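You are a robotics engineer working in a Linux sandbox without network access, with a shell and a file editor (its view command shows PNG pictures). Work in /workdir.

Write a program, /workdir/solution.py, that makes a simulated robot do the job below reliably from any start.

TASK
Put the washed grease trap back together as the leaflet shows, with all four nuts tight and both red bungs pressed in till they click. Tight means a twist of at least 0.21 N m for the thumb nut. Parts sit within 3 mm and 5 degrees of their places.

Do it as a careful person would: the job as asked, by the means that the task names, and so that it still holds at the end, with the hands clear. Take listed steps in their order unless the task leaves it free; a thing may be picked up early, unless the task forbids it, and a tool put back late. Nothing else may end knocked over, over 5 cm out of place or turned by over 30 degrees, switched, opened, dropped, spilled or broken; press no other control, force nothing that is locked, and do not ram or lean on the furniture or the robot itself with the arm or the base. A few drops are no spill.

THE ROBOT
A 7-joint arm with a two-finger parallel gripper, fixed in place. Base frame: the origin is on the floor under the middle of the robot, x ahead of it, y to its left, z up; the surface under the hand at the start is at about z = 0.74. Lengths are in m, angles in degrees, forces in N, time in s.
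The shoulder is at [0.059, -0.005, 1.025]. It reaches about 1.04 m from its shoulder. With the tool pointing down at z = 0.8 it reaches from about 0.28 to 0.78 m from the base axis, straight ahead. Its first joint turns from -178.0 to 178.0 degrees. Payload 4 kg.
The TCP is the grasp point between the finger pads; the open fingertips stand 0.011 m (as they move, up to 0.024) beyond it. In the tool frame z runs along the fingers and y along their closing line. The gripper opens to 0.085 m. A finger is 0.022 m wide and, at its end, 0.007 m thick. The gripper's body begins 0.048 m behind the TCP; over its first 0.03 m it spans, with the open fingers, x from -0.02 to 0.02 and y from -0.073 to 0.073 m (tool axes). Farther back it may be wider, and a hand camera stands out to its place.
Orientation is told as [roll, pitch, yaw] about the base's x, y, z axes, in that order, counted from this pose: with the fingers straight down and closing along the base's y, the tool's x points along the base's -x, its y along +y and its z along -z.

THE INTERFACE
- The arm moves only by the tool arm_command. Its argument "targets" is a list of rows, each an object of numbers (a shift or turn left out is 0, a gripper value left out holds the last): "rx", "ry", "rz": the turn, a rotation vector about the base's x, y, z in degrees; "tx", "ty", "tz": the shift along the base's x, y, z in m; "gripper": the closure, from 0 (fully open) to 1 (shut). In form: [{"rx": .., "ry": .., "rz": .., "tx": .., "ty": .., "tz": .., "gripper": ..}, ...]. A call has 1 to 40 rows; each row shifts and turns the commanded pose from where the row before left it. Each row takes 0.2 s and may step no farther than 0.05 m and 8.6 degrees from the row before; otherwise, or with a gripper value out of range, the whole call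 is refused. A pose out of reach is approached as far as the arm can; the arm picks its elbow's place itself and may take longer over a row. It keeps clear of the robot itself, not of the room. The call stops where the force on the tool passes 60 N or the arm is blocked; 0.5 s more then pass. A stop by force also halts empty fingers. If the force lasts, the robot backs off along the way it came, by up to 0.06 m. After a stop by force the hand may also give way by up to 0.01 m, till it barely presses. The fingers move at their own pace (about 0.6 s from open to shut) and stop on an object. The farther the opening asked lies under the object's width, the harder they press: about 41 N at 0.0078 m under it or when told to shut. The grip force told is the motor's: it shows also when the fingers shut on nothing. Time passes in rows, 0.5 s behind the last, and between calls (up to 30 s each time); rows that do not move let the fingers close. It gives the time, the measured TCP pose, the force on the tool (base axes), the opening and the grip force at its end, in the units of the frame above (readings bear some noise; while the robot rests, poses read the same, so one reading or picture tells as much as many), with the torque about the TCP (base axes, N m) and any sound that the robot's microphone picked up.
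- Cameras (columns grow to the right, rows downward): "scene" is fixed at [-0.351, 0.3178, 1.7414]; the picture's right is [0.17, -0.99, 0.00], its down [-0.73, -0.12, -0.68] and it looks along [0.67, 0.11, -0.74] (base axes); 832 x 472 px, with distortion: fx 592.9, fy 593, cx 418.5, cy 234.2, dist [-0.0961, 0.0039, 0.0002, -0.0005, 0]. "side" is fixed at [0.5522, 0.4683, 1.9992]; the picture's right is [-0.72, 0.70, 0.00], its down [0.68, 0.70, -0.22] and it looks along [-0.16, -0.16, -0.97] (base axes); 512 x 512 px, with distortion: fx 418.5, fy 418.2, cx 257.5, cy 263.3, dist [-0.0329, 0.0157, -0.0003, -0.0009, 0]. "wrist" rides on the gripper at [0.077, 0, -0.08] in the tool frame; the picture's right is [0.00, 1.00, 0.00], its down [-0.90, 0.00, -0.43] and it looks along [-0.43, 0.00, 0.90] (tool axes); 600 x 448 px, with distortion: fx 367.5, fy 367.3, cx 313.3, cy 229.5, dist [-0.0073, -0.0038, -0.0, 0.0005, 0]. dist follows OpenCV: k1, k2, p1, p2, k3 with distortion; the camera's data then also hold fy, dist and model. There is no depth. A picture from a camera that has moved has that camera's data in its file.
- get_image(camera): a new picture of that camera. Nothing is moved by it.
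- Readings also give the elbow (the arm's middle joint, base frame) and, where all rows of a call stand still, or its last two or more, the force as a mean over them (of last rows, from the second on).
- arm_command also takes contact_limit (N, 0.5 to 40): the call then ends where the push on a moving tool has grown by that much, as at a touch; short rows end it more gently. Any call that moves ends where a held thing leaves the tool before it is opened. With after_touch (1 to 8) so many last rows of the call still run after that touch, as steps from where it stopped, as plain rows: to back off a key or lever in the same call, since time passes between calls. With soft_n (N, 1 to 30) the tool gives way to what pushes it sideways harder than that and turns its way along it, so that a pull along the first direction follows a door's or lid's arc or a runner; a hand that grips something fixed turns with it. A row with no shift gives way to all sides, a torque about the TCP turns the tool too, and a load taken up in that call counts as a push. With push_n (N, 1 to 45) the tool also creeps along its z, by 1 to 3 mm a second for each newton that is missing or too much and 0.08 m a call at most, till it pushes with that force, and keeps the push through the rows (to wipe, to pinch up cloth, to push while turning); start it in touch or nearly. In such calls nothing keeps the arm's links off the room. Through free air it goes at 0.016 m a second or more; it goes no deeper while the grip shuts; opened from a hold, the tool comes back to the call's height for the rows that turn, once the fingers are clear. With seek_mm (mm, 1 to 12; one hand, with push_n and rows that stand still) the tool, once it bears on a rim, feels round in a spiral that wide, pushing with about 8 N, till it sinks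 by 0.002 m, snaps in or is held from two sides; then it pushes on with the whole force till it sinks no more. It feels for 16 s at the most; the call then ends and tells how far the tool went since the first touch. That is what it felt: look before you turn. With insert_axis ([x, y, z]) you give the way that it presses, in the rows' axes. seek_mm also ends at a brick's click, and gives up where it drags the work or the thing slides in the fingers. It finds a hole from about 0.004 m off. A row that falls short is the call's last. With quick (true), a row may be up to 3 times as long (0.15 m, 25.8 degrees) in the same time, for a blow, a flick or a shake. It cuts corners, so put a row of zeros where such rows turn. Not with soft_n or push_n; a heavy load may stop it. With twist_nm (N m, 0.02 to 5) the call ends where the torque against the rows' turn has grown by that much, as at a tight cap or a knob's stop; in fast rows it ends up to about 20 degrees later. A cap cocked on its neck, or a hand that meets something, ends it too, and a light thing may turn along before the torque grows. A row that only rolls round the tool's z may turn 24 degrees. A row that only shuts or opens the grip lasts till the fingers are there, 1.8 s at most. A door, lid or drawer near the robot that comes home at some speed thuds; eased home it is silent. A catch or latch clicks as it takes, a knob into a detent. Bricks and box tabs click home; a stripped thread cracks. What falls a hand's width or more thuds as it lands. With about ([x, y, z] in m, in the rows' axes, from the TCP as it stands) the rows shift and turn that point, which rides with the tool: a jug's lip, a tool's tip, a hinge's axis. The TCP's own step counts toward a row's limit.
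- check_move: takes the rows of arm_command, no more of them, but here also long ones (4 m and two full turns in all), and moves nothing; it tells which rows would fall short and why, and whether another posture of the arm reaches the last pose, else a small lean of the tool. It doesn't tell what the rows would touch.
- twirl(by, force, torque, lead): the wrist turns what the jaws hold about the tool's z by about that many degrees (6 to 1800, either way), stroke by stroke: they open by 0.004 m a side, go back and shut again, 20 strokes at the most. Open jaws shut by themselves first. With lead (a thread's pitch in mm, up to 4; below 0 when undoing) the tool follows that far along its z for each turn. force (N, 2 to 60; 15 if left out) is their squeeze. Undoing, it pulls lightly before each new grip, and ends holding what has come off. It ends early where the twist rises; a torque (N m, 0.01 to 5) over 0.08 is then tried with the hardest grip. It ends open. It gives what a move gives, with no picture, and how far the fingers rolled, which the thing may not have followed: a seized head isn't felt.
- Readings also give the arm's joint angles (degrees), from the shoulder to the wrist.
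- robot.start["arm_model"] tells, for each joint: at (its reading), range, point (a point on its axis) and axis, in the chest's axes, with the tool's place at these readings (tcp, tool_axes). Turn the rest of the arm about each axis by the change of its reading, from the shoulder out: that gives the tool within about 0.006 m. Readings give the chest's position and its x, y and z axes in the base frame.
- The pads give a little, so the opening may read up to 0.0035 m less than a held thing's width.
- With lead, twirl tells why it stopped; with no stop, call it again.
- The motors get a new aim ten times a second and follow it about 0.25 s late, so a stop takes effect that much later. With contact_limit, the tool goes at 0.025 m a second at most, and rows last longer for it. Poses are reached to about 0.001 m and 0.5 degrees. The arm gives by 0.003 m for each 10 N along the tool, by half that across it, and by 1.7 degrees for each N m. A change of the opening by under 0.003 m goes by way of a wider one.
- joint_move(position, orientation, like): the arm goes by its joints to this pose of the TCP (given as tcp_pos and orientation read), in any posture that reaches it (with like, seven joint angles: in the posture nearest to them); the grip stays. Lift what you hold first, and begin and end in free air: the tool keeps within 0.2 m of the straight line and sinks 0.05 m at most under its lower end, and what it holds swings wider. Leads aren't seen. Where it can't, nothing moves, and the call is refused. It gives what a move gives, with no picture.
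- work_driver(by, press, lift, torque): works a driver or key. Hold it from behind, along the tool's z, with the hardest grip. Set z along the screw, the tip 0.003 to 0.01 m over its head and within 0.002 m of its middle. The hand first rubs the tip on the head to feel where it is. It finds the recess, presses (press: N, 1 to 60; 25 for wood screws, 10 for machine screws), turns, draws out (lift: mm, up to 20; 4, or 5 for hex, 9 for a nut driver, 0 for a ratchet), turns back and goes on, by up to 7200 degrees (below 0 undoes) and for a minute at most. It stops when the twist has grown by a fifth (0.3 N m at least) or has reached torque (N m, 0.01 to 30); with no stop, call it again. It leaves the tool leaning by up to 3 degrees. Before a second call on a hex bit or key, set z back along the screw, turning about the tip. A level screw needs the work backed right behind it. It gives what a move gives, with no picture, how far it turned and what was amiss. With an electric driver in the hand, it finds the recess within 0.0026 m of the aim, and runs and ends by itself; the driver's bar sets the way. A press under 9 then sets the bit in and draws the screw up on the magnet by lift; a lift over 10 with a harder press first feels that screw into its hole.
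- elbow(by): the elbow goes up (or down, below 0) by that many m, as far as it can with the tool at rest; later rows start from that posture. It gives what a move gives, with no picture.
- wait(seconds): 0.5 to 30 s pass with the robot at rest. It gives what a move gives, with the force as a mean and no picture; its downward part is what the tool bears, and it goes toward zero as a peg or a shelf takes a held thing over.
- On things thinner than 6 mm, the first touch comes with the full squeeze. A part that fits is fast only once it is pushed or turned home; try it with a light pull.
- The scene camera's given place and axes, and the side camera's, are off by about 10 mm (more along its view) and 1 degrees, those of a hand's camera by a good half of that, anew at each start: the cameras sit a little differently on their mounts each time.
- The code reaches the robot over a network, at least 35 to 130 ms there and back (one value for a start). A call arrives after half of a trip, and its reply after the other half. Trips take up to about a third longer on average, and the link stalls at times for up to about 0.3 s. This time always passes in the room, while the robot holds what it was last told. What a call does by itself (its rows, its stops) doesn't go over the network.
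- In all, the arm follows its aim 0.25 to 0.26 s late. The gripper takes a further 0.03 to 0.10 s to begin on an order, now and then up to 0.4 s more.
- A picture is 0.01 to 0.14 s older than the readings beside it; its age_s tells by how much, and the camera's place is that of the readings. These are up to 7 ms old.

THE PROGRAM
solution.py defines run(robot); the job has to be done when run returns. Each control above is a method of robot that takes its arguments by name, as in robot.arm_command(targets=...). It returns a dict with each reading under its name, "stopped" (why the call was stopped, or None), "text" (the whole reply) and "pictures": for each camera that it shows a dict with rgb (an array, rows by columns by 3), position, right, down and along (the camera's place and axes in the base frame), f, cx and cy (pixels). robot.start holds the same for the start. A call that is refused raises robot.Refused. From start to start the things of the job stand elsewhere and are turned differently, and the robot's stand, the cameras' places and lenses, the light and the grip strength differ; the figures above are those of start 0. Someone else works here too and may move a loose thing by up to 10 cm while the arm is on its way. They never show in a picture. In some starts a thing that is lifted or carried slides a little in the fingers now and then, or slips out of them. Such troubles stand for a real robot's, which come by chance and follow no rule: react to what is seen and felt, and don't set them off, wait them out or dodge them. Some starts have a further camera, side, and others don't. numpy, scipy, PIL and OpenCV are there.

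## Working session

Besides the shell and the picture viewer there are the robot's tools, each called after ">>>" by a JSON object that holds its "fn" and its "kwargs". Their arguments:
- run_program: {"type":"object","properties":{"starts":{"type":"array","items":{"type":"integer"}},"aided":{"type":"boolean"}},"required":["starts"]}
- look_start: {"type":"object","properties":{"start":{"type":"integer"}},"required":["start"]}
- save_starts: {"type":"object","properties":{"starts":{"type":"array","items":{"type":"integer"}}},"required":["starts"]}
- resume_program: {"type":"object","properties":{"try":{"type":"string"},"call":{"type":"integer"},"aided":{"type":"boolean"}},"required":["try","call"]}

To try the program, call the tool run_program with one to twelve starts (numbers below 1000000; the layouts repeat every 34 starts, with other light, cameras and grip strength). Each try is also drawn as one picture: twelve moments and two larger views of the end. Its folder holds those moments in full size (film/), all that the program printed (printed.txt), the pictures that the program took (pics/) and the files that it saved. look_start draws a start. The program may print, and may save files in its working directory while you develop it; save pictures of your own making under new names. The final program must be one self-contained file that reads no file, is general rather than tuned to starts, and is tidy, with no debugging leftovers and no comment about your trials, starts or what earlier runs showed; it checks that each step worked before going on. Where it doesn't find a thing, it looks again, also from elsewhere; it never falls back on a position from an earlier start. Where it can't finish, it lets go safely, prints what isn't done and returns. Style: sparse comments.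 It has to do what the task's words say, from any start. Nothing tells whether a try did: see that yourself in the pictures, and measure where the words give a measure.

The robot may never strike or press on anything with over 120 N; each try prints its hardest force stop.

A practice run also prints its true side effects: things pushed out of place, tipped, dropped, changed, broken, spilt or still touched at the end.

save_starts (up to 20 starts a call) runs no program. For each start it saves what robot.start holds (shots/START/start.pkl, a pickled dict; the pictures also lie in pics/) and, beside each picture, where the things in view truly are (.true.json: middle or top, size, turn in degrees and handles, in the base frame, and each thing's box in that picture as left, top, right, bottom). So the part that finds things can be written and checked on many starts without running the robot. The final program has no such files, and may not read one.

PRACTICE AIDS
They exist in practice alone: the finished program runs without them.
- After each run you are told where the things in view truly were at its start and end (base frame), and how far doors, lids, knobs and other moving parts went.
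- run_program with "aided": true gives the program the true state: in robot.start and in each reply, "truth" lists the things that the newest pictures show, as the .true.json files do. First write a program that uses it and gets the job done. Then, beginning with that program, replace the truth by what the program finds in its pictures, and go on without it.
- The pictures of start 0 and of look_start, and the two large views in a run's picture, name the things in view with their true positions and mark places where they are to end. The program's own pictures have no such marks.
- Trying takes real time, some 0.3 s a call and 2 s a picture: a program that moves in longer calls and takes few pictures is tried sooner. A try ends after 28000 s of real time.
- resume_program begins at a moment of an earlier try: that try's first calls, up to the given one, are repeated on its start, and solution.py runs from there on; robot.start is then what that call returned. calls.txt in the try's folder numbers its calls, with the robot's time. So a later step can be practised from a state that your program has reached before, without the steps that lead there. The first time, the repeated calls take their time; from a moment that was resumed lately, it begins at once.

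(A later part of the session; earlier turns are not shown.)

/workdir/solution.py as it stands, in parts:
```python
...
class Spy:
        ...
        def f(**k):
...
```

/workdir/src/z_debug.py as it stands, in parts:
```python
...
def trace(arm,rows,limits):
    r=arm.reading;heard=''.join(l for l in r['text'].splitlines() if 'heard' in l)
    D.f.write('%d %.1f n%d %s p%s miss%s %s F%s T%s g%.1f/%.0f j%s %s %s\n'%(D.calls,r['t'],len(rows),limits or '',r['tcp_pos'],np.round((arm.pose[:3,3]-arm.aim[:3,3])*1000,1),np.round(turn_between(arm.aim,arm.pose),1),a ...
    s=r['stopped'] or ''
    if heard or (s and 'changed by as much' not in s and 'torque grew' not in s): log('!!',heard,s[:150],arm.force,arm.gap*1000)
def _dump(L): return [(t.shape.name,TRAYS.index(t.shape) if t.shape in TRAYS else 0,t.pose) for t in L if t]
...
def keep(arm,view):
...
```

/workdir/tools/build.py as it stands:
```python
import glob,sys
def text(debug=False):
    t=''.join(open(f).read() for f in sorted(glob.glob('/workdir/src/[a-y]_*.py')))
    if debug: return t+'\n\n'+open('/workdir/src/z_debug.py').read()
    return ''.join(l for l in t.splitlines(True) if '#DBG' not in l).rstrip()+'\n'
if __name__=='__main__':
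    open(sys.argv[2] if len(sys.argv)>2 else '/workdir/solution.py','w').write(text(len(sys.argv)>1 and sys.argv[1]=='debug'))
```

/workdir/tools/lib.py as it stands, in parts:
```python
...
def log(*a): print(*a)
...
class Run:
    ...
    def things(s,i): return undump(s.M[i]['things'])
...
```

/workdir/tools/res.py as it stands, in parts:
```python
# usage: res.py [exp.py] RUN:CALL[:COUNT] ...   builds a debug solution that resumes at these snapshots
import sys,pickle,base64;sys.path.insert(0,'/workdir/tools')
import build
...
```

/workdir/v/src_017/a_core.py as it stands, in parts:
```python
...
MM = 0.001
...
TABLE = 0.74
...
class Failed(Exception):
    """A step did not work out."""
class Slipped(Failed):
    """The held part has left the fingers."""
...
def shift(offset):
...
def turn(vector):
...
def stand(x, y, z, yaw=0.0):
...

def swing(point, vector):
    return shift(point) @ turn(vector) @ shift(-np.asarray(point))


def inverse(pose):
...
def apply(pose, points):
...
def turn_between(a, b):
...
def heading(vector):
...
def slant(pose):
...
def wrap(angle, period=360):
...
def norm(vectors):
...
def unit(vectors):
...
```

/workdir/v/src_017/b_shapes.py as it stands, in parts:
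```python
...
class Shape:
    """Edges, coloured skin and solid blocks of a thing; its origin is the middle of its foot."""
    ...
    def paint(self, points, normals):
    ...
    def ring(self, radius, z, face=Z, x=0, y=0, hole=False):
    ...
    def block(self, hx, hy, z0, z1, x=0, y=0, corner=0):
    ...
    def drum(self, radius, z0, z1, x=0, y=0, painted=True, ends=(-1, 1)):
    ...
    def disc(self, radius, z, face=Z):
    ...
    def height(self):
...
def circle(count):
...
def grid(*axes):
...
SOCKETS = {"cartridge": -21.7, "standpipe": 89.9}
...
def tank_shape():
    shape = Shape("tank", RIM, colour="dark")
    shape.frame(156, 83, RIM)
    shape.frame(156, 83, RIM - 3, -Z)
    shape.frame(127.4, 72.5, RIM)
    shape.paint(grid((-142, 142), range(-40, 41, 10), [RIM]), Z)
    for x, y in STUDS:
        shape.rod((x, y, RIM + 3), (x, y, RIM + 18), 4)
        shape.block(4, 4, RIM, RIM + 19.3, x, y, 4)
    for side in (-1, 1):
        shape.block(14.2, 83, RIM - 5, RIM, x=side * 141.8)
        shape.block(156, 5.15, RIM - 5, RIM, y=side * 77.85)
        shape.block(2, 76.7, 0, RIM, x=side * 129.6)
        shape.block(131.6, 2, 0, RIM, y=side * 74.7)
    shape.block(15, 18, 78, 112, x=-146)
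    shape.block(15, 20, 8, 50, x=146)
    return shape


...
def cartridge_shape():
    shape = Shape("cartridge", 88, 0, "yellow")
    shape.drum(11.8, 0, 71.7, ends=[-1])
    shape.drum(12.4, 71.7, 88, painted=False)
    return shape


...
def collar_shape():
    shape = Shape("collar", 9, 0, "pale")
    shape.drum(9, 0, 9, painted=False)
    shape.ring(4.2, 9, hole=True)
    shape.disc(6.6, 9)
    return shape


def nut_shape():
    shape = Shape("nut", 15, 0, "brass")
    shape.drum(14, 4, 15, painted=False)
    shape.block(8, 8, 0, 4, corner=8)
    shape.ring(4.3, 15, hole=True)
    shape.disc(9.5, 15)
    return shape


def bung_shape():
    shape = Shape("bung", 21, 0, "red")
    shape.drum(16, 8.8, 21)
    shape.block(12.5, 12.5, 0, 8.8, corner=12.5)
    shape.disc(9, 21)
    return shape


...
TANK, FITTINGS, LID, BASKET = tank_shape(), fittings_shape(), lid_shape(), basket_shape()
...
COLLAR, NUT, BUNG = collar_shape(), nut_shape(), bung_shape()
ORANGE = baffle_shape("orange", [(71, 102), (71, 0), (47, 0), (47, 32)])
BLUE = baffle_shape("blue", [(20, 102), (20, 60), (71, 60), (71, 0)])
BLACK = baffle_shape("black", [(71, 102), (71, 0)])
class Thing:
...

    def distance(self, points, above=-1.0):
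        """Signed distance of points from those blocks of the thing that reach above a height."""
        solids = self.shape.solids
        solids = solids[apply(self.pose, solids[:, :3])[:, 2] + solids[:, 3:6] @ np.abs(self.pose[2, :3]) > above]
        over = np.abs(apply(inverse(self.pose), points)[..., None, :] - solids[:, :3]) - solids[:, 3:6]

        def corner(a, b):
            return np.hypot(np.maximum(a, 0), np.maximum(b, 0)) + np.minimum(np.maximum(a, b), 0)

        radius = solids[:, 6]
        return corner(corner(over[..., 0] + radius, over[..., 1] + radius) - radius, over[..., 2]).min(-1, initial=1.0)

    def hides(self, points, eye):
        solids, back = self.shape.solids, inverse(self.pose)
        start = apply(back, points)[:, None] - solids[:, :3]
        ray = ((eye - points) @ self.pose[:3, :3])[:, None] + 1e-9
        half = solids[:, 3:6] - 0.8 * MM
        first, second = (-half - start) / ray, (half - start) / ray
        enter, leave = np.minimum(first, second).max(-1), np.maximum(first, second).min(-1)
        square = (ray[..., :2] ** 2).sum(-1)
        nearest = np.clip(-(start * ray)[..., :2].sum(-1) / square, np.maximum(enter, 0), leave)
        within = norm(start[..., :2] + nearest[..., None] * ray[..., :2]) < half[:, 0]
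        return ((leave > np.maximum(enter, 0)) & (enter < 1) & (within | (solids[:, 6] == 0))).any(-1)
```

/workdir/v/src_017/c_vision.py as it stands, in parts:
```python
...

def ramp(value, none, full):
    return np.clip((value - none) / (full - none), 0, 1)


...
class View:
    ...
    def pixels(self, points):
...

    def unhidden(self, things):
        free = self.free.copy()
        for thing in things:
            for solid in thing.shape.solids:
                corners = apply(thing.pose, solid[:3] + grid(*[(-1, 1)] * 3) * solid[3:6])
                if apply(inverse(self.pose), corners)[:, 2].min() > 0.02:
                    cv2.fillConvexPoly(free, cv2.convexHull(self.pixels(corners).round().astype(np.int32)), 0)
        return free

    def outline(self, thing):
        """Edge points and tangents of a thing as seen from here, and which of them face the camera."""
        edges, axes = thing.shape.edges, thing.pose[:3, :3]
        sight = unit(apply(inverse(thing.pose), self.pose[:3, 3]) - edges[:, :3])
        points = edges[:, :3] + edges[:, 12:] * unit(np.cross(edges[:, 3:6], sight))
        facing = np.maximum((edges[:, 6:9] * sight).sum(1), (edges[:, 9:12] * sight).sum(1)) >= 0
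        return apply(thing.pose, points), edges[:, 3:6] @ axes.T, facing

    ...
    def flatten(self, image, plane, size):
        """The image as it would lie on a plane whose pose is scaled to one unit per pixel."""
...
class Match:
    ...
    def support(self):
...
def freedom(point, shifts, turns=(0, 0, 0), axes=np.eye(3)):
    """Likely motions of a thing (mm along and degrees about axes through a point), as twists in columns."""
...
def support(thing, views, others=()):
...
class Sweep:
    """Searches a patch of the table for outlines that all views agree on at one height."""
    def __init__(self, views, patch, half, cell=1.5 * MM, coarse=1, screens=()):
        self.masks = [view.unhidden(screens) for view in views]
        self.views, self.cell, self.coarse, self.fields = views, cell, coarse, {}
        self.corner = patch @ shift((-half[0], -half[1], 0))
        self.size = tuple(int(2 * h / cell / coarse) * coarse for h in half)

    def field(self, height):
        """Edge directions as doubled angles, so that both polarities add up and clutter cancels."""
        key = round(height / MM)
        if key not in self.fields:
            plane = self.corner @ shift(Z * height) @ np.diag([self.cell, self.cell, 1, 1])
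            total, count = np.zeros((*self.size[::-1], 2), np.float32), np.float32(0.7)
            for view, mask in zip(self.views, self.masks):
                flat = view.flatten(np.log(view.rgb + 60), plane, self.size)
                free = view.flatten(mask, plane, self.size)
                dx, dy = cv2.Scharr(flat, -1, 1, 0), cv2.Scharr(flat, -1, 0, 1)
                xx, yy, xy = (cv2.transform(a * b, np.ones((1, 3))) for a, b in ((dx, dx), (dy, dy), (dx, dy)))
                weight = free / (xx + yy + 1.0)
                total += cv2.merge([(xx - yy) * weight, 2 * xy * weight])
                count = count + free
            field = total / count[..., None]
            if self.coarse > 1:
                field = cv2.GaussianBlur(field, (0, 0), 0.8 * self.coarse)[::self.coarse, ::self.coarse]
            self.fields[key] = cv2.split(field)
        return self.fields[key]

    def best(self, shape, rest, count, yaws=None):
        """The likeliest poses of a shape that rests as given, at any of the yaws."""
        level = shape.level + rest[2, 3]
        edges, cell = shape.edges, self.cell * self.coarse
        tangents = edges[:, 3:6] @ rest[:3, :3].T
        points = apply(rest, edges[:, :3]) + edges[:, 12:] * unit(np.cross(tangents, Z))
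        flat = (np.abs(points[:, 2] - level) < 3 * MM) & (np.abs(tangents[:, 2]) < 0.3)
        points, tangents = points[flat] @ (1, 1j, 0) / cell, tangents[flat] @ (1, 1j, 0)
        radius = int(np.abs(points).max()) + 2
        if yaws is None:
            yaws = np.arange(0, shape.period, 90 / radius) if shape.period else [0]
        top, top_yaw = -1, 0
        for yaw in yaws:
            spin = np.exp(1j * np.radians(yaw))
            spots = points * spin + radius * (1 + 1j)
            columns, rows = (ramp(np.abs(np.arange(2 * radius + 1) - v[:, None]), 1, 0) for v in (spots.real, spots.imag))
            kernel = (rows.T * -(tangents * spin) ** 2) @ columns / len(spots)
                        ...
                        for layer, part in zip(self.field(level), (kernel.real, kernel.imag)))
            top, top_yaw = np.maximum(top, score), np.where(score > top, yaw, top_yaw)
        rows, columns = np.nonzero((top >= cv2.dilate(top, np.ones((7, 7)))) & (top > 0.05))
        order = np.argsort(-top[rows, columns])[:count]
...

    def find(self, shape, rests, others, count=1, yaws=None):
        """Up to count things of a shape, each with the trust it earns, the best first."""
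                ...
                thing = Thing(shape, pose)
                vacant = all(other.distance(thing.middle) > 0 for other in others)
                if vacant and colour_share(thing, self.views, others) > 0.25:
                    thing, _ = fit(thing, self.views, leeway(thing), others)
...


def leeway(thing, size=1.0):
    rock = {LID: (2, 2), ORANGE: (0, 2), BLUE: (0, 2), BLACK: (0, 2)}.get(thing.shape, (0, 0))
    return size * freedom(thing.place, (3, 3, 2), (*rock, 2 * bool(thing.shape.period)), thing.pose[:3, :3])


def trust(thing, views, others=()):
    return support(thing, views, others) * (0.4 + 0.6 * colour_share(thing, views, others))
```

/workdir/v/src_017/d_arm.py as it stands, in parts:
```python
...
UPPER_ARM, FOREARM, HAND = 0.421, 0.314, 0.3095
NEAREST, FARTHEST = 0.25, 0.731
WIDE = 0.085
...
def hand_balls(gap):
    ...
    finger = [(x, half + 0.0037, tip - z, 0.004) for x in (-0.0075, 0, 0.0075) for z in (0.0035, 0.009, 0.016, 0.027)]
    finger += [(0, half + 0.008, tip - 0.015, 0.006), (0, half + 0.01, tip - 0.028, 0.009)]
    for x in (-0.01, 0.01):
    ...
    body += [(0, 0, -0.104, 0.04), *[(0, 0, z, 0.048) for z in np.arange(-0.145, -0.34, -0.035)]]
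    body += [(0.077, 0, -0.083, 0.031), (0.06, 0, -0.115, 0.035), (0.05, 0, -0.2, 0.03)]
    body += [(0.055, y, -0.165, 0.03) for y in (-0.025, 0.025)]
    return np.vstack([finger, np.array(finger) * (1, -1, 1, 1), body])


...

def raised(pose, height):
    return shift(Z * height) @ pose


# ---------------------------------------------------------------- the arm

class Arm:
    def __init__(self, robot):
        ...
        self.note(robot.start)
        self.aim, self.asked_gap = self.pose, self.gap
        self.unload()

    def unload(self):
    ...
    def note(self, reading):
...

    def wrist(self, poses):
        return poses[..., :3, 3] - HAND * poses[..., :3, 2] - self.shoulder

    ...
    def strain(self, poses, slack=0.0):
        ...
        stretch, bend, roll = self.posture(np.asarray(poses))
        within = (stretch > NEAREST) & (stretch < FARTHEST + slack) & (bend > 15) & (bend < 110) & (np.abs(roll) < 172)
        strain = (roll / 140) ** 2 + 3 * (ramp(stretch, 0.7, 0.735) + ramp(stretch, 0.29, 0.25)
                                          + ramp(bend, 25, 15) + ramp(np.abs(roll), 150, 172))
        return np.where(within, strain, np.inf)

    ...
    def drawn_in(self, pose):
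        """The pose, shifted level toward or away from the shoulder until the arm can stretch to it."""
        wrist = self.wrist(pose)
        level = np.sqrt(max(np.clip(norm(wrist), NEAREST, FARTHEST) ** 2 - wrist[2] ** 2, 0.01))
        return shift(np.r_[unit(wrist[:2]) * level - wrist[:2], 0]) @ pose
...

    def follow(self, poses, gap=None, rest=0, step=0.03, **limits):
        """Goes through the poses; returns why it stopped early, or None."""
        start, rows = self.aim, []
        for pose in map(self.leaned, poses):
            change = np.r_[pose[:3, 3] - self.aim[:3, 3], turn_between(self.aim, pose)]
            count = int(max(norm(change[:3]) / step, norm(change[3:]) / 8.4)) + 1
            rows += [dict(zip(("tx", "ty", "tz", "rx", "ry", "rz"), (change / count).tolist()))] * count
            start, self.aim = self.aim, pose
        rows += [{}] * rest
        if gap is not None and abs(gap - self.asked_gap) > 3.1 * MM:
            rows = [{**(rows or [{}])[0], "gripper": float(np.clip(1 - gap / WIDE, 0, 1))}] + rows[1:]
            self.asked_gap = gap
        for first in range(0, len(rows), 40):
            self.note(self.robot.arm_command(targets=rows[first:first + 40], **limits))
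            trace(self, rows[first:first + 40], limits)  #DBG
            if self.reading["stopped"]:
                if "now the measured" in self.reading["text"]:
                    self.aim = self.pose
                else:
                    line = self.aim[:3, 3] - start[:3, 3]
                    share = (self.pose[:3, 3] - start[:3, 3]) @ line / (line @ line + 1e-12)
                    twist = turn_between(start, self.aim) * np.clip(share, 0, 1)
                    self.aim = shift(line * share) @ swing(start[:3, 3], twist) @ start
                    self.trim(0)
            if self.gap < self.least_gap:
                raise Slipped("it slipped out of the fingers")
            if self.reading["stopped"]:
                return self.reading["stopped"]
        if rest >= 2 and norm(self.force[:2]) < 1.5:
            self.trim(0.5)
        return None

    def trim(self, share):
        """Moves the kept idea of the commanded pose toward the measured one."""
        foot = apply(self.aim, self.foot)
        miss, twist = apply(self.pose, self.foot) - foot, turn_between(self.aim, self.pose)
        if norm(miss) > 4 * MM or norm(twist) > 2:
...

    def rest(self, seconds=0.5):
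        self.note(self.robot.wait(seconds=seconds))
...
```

```bash
cd /workdir
cat > tools/ed.py <<'E'
def edit(name,*pairs):
    import glob
    p=glob.glob(f'/workdir/src/{name}*')[0];t=open(p).read()
    for a,b in zip(pairs[::2],pairs[1::2]):
        if isinstance(a,tuple):
            assert t.count(a[0])==1,(name,a[0],t.count(a[0]));i=t.index(a[0]);j=t.index(a[1],i+len(a[0])) if a[1] else len(t);t=t[:i]+b+t[j:]
        else:
            assert t.count(a)==1,(name,a,t.count(a));t=t.replace(a,b)
    open(p,'w').write(t)
E
cat > /tmp/e.py <<'E'
import sys;sys.path.insert(0,'/workdir/tools')
from ed import edit
edit('b_',
'''    shape.block(15, 18, 78, 112, x=-146)
''','''        shape.block(54, 5, 0, 100, x=2, y=side * 68.5)
    shape.block(131.6, 76.7, 0, 7)
    shape.block(15, 15, 7, 24, SOCKETS["cartridge"], 0, 15)
    shape.block(20, 20, 7, 24, SOCKETS["standpipe"], 0, 20)
    shape.block(15, 18, 78, 112, x=-146)
''',
'''    shape.drum(12.4, 71.7, 88, painted=False)
''','''    shape.drum(12.4, 71.7, 88, painted=False)
    shape.paint(circle(12) * 11.8 + Z * 9, circle(12))
''',
'''    shape.ring(4.2, 9, hole=True)
    shape.disc(6.6, 9)
''','''    for z, face in ((9, Z), (0, -Z)):
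        shape.ring(4.2, z, face, hole=True)
        shape.disc(6.6, z, face)
''',
'''    shape.block(8, 8, 0, 4, corner=8)
    shape.ring(4.3, 15, hole=True)
    shape.disc(9.5, 15)
''','''    shape.block(8, 8, 0, 4, corner=8)
    for radius, z, face in ((4.3, 15, Z), (4.3, 0, -Z), (8, 0, -Z)):
        shape.ring(radius, z, face, hole=True)
    shape.disc(9.5, 15)
    shape.disc(11, 4, -Z)
''',
'''    shape.disc(9, 21)
''','''    shape.ring(12.5, 0, -Z, hole=True)
    shape.disc(9, 21)
    shape.disc(7, 0, -Z)
''',
('    def distance(self, points, above','    def hides'),
'''    def spans(self):
        """The lowest and the highest point of each block."""
        solids, up = self.shape.solids, self.pose[2, :3]
        half = (solids[:, 3:6] - solids[:, 6:] * (1, 1, 0)) @ np.abs(up) + solids[:, 6] * norm(up[:2])
        middle = apply(self.pose, solids[:, :3])[:, 2]
        return middle - half, middle + half

    @property
    def bottom(self):
        return self.spans()[0].min()

    def distance(self, points, above=-1.0):
        """Signed distance of points from those blocks of the thing that reach above a height."""
        solids = self.shape.solids
        over = np.abs(apply(inverse(self.pose), points)[..., None, :] - solids[:, :3]) - solids[:, 3:6]

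        def corner(a, b):
            return np.hypot(np.maximum(a, 0), np.maximum(b, 0)) + np.minimum(np.maximum(a, b), 0)

        radius = solids[:, 6]
        distances = corner(corner(over[..., 0] + radius, over[..., 1] + radius) - radius, over[..., 2])
        return distances.min(-1, initial=1.0, where=self.spans()[1] > np.asarray(above)[..., None])

''',
'''(within | (solids[:, 6] == 0))).any(-1)
''','''(within | (solids[:, 6] == 0))).any(-1)


def resting(shape, angle):
    """The pose of a part that is tipped by an angle and touches the floor, its middle over the origin."""
    pose = turn(Y * angle) @ shift(-Z * shape.height / 2)
    return raised(pose, -Thing(shape, pose).bottom)
''')
edit('a_','''def swing(''','''def raised(pose, height):
    return shift(Z * height) @ pose


def swing(''')
edit('c_',
('    def unhidden(self','    def outline'),
'''    def unhidden(self, things, height):
        """The part of the picture in which the things do not hide the level at a height."""
        free, back = self.free.copy(), inverse(self.pose)
        for thing in things:
            for solid in thing.shape.solids[thing.spans()[1] > height + MM]:
                corners = np.maximum(apply(thing.pose, solid[:3] + CUBE * solid[3:6]), (-9, -9, height))
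                if apply(back, corners)[:, 2].min() > 0.02:
                    cv2.fillConvexPoly(free, cv2.convexHull(self.pixels(corners).round().astype(np.int32)), 0)
        return free

''',
'''def ramp(value''','''CUBE = grid(*[(-1, 1)] * 3)


def ramp(value''',
'''        self.masks = [view.unhidden(screens) for view in views]
        self.views, self.cell, self.coarse, self.fields = views, cell, coarse, {}
''','''        self.views, self.cell, self.coarse, self.screens, self.fields = views, cell, coarse, screens, {}
''',
'for view, mask in zip(self.views, self.masks):','for view in self.views:',
'view.flatten(mask, plane, self.size)','view.flatten(view.unhidden(self.screens, plane[2, 3]), plane, self.size)',
('    def best(self','        rows, columns = np.nonzero((top'),
'''    def response(self, level, points, tangents, radius):
        spots, cells = points + radius * (1 + 1j), np.arange(2 * radius + 1)
        columns, rows = (ramp(np.abs(cells - values[:, None]), 1, 0) for values in (spots.real, spots.imag))
        kernel = (rows.T * -tangents ** 2) @ columns
        return sum(cv2.filter2D(layer, -1, part.astype(np.float32), borderType=cv2.BORDER_CONSTANT)
                   for layer, part in zip(self.field(level), (kernel.real, kernel.imag)))

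    def best(self, shape, rest, count, yaws=None):
        """The likeliest poses of a shape that rests as given, at any of the yaws."""
        edges, cell, period = shape.edges, self.cell * self.coarse, shape.period
        tangents = edges[:, 3:6] @ rest[:3, :3].T
        points = apply(rest, edges[:, :3]) + edges[:, 12:] * unit(np.cross(tangents, Z))
        levels = np.full(len(points), shape.level + rest[2, 3])
        used = (np.abs(points[:, 2] - levels) < 3 * MM) & (np.abs(tangents[:, 2]) < 0.3)
        if slant(rest) > 1:
            levels, period = np.round(points[:, 2] / (4 * MM)) * 4 * MM, 360 * (slant(rest) < 179)
            used = (np.abs(tangents[:, 2]) < 0.7) & ~Thing(shape, rest).hides(points, Z)
        points, tangents, levels = points[used] @ (1, 1j, 0) / cell, tangents[used] @ (1, 1j, 0), levels[used]
        radius = int(np.abs(points).max()) + 2
        if yaws is None:
            yaws = np.arange(0, period, period / 2 / radius) if period else [0]
        top, top_yaw = -1, 0
        for yaw in yaws:
            spin = np.exp(1j * np.radians(yaw))
            score = sum(self.response(level, points[levels == level] * spin, tangents[levels == level] * spin, radius)
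                        for level in np.unique(levels)) / len(points)
            top, top_yaw = np.maximum(top, score), np.where(score > top, yaw, top_yaw)
''',
'for other in others)\n                if vacant','for other in others if other.shape is not TANK)\n                if vacant',
('def leeway','def trust'),
'''def leeway(thing, size=1.0):
    rock = {LID: (2, 2), ORANGE: (0, 2), BLUE: (0, 2), BLACK: (0, 2)}.get(thing.shape, (0, 0))
    if 5 < slant(thing.pose) < 175:
        return size * freedom(thing.middle, (3, 3, 2), (8, 8, 8))
    return size * freedom(thing.place, (3, 3, 2), (*rock, 2 * bool(thing.shape.period)), thing.pose[:3, :3])


''')
edit('d_',
'''def raised(pose, height):
    return shift(Z * height) @ pose


''','',
'''    finger += [(0, half + 0.008,''','''    finger += [(x, half + y, tip - 0.0013, 0.0015) for x in (-0.0097, 0.0097) for y in (0.0013, 0.0057)]
    finger += [(0, half + 0.008,''',
'''    body += [(0.077, 0, -0.083, 0.031), (0.06, 0, -0.115, 0.035), (0.05, 0, -0.2, 0.03)]
''','''    body += [(0.083, 0, -0.088, 0.028), (0.06, 0, -0.115, 0.03), (0.05, 0, -0.2, 0.03)]
    body += [(-0.05, y, z, 0.014) for y in (-0.008, 0.008) for z in (-0.094, -0.107, -0.12)]
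''',
'NEAREST, FARTHEST = 0.25, 0.731','NEAREST, FARTHEST, CRAMPED = 0.25, 0.731, 0.2',
'''        self.aim, self.asked_gap = self.pose, self.gap
        self.unload()
''','''        self.aim, self.asked_gap, self.facing = self.pose, self.gap, heading(self.wrist(self.pose))
        self.unload()
''',
'''    def wrist(self, poses):''','''    def call(self, control, **arguments):
        try:
            return getattr(self.robot, control)(**arguments)
        except self.robot.Refused as refusal:
            self.aim = self.pose
            raise Failed(f"the robot refused {control} ({refusal})") from refusal

    def wrist(self, poses):''',
'''(np.abs(roll) < 172)
''','''(np.abs(roll) < 172)
        ahead = apply(turn(-Z * self.facing), self.wrist(np.asarray(poses)))
        within &= (norm(ahead[..., :2]) > CRAMPED) & (ahead[..., 0] > 0.03)
''',
'wrist[2] ** 2, 0.01))','wrist[2] ** 2, CRAMPED ** 2))',
('    def follow(self','    def trim'),
'''    def follow(self, poses, gap=None, rest=0, step=0.03, **limits):
        """Goes through the poses; returns why it stopped early, or None."""
        start, rows = self.aim, []
        for pose in map(self.leaned, poses):
            change = np.r_[pose[:3, 3] - self.aim[:3, 3], turn_between(self.aim, pose)]
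            count = int(max(norm(change[:3]) / step, norm(change[3:]) / 8.4)) + 1
            rows += [dict(zip(("tx", "ty", "tz", "rx", "ry", "rz"), (change / count).tolist()))] * count
            start, self.aim = self.aim, pose
        rows += [{}] * rest
        if gap is not None and abs(gap - self.asked_gap) > 3.1 * MM:
            rows = [{**(rows or [{}])[0], "gripper": float(np.clip(1 - gap / WIDE, 0, 1))}] + rows[1:]
            self.asked_gap = gap
        for first in range(0, len(rows), 40):
            self.note(self.call("arm_command", targets=rows[first:first + 40], **limits))
            trace(self, rows[first:first + 40], limits)  #DBG
            stop, text = self.reading["stopped"], self.reading["text"]
            if "now the measured" in text or "push_n" in limits:
                self.aim = self.pose
            elif stop:
                line = self.aim[:3, 3] - start[:3, 3]
                share = (self.pose[:3, 3] - start[:3, 3]) @ line / (line @ line + 1e-12)
                twist = turn_between(start, self.aim) * np.clip(share, 0, 1)
                self.aim = shift(line * share) @ swing(start[:3, 3], twist) @ start
                self.trim(0)
            elif "out of reach" in text:
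                far = norm((self.pose - self.aim)[:3, 3]) > 4 * MM or norm(turn_between(self.pose, self.aim)) > 3
                stop, self.aim = "it fell short" if far else None, self.pose
            if self.gap < self.least_gap:
                raise Slipped("it slipped out of the fingers")
            if stop:
                return stop
        if rest >= 2 and norm(self.force[:2]) < 1.5:
            self.trim(0.5)
        return None

''',
('    def rest(self',None),
'''    def rest(self):
        self.note(self.call("wait", seconds=0.5))

    def raise_elbow(self):
        if abs(self.reading["joint angles"][2]) > 45:
            before = self.reading["joint angles"]  #DBG
            self.note(self.call("elbow", by=0.3))
            log("NOTE elbow", before[2], self.reading["joint angles"][2], (self.pose - self.aim)[:3, 3] / MM)  #DBG
            self.trim(0.5)

    def unwind(self):
        """Brings the arm by its joints into a plain posture high over the table."""
        self.follow([self.drawn_in(raised(self.aim, max(0.0, 1.15 - self.aim[2, 3])))])
        if self.pose[2, 3] > 1.05:
            home = apply(stand(*self.shoulder[:2], 1.15, self.facing), X * 0.42)
            self.note(self.call("joint_move", position=home.tolist(), orientation=[0, 0, float(wrap(self.facing + 180))],
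                                like=[float(self.facing), 10, 0, 80, 0, 90, 0]))
            log("NOTE unwound", self.reading["joint angles"])  #DBG
            self.aim = self.pose

    def look(self):
        view = View(self.call("get_image", camera="wrist")["pictures"]["wrist"], self.camera, self.pose, self.gap)
        keep(self, view)  #DBG
        return view


''')
edit('z_',"    s=r['stopped'] or ''\n","    s=r['stopped'] or ''.join(l for l in r['text'].splitlines() if 'out of reach' in l)[44:]\n")
E
python3 /tmp/e.py; cat tools/offplan.py tools/world.py; cat > /tmp/a.py <<'E'
import sys;sys.path.insert(0,'/workdir/tools')
from lib import *
for run,idx,c,floors in (('017_start18',(116,117,118),(.638,.553),(0,4,120,129,137)),('017_start0',(128,129),(.27,.173),(0,4))):
    r=Run(run);V=[r.view(i) for i in idx];T=r.things(idx[0]);sw=Sweep(V,shift((*c,TABLE)),(.17,.17),screens=[t for t in T if t.shape in(TANK,LID)])
    for a in (0,180,90,25,55,125,155):
        t0=time.time();f=sw.find(NUT,[raised(resting(NUT,a),h*MM) for h in floors],T,2)
        print(a,'%.1fs'%(time.time()-t0),*['%s b%.4f sl%.0f %.2f'%(t.middle,t.bottom,slant(t.pose),s) for t,s in f])
        if a==180:
            t=f[0][0]
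            for rad in (7.5,8,8.5,9):
                s=Shape('x');s.ring(rad,0,-Z,hole=True);print(' ',rad,'%.2f'%support(Thing(s,t.pose),V),end='')
            print()
E
python3 /tmp/a.py
```

```text
import sys;sys.path.insert(0,'/workdir/tools')
import lib,os
from lib import *
out=[];lib.log=lambda *a:out.append(a);lib.trace=lambda *a:None
class Fake:
    def __init__(s,st):
        s.start=pickle.load(open(f'shots/{st}/start.pkl','rb'));s.pose=toolpose(s.start['tcp_pos'],s.start['orientation']);s.gap=.085;s.j7=s.start['joint angles'][6];s.ext=[0,0,180,0]
    def arm_command(s,targets,**k):
        a=s.job.arm
        for r in targets:
            s.pose=shift([r.get(c,0) for c in('tx','ty','tz')])@swing(s.pose[:3,3],[r.get(c,0) for c in('rx','ry','rz')])@s.pose
            if 'gripper' in r: s.gap=max(.085*(1-r['gripper']),s.width if r['gripper']==1 else 0)
            st,b,ro=a.posture(s.pose);s.j7+=wrap(ro-s.j7);s.ext=[max(s.ext[0],st*1000),max(s.ext[1],b),min(s.ext[2],b),max(s.ext[3],abs(s.j7))]
        return s.wait()
    def wait(s,**k):
        return {'tcp_pos':s.pose[:3,3],'orientation':Rotation.from_matrix((s.pose@FINGERS_DOWN)[:3,:3]).as_euler('xyz',degrees=True),'finger_gap':s.gap,'wrist_force':[0,0,0],'torque':[0,0,0],'stopped':None,'text':'','joint angles':[0]*6+[s.j7]}
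def world(s):
    r=Fake(s);j=r.job=Job(r);sc=j.scene;T=undump(pickle.load(open(f'v/w{s}.pkl','rb')));r.width=0
    sc.tank=T[0];sc.bench=T[1];sc.fixtures=[t for t in T[1:] if t.shape not in PARTS];sc.loose=[t for t in T if t.shape in PARTS]
    for t in sc.loose:
        if t.shape is not LID: t.pose[2,3]=sc.floor_at(t.place)
    j.arm.follow([raised(j.arm.aim,1.15-j.arm.aim[2,3])]);sc.look=lambda:None
    return r,j
HAVE=sorted(int(f[3:-4]) for f in glob.glob('v/w[0-9]*.pkl'))
if __name__=='__main__':
  for s in [int(a) for a in sys.argv[1:]] or HAVE:
    r,j=world(s);sc=j.scene;h=j.hand
    sc.refine=lambda t,v:t;sc.track_tank=lambda *a:True;lib.traced=lambda *a:lib.NUT;h.check_grip=lambda:None;h.aim_at_mark=lambda *a:np.eye(4)
    o=f'{s}:';t0=time.time()
    for seat in leaflet_steps(sc.tank):
        if not any(t.shape is seat.shape for t in sc.loose): o+=' none';continue
        r.width=HOLDS[seat.shape].width;out.clear();err=''
        try:
            j.fetch(seat);goal=h.bring(seat);h.lower(goal,seat);h.release();h.back_off(max(.07,seat.hover))
        except Failed as e:
            err='!'+str(e)[:16].upper()
            if h.shape: h.release()
            else: sc.loose.remove([t for t in sc.loose if t.shape is seat.shape][0])
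        o+=' '+seat.shape.name[:3]+'>'.join('%.0f(%s)'%(a[1],','.join('%d'%x for x in (a[2][0],a[2][2]*1000+a[2][3])if x)) for a in out if a[0]=='chosen').replace('()','')+err
        sc.mounted.append(Thing(seat.shape,seat.pose))
    print(o,'t%.0f'%(time.time()-t0),np.round(r.ext).astype(int),flush=True)
import sys,pickle,glob
for d in sorted(glob.glob('/workdir/runs/%s*'%sys.argv[1])):
    s=int(d.split('start')[1]);L=pickle.load(open(d+'/log.pkl','rb'))
    if not L['snaps'] or s>39 or L['snaps'][0]['left']<18: continue
    S=L['snaps'][0];pickle.dump([('tank',0,S['tank'])]+S['fixtures']+S['loose'],open(f'/workdir/v/w{s}.pkl','wb'))
0 0.3s [0.604 0.549 0.864] b0.8570 sl0 0.64 [0.696 0.622 0.752] b0.7443 sl0 0.29
180 0.5s [0.606 0.548 0.873] b0.8653 sl180 0.51 [0.644 0.551 0.886] b0.8781 sl180 0.08
  7.5 0.20  8 0.37  8.5 0.48  9 0.63
90 3.7s [0.612 0.547 0.873] b0.8584 sl84 0.24 [0.597 0.546 0.892] b0.8774 sl98 0.16
25 2.6s [0.605 0.549 0.867] b0.8573 sl16 0.41 [0.78  0.548 0.751] b0.7412 sl24 0.34
55 2.9s [0.607 0.549 0.883] b0.8696 sl60 0.38 [0.619 0.545 0.873] b0.8597 sl55 0.20
125 3.1s [0.607 0.549 0.883] b0.8670 sl124 0.34 [0.694 0.593 0.759] b0.7432 sl116 0.17
155 2.7s [0.605 0.549 0.87 ] b0.8574 sl154 0.44 [0.614 0.544 0.889] b0.8772 sl161 0.24
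0 0.1s [0.298 0.154 0.745] b0.7380 sl0 0.77
180 0.2s [0.298 0.154 0.749] b0.7413 sl180 0.78
  7.5 0.41  8 0.70  8.5 0.82  9 0.69
90 1.4s [0.292 0.146 0.758] b0.7443 sl87 0.36
25 1.1s [0.298 0.153 0.747] b0.7387 sl10 0.72
55 1.2s [0.319 0.13  0.757] b0.7437 sl53 0.53 [0.296 0.152 0.756] b0.7426 sl50 0.47
125 1.1s [0.296 0.152 0.756] b0.7402 sl128 0.49 [0.318 0.137 0.757] b0.7423 sl141 0.35
155 1.1s [0.298 0.154 0.75 ] b0.7408 sl171 0.74 [0.316 0.133 0.758] b0.7460 sl159 0.31
```

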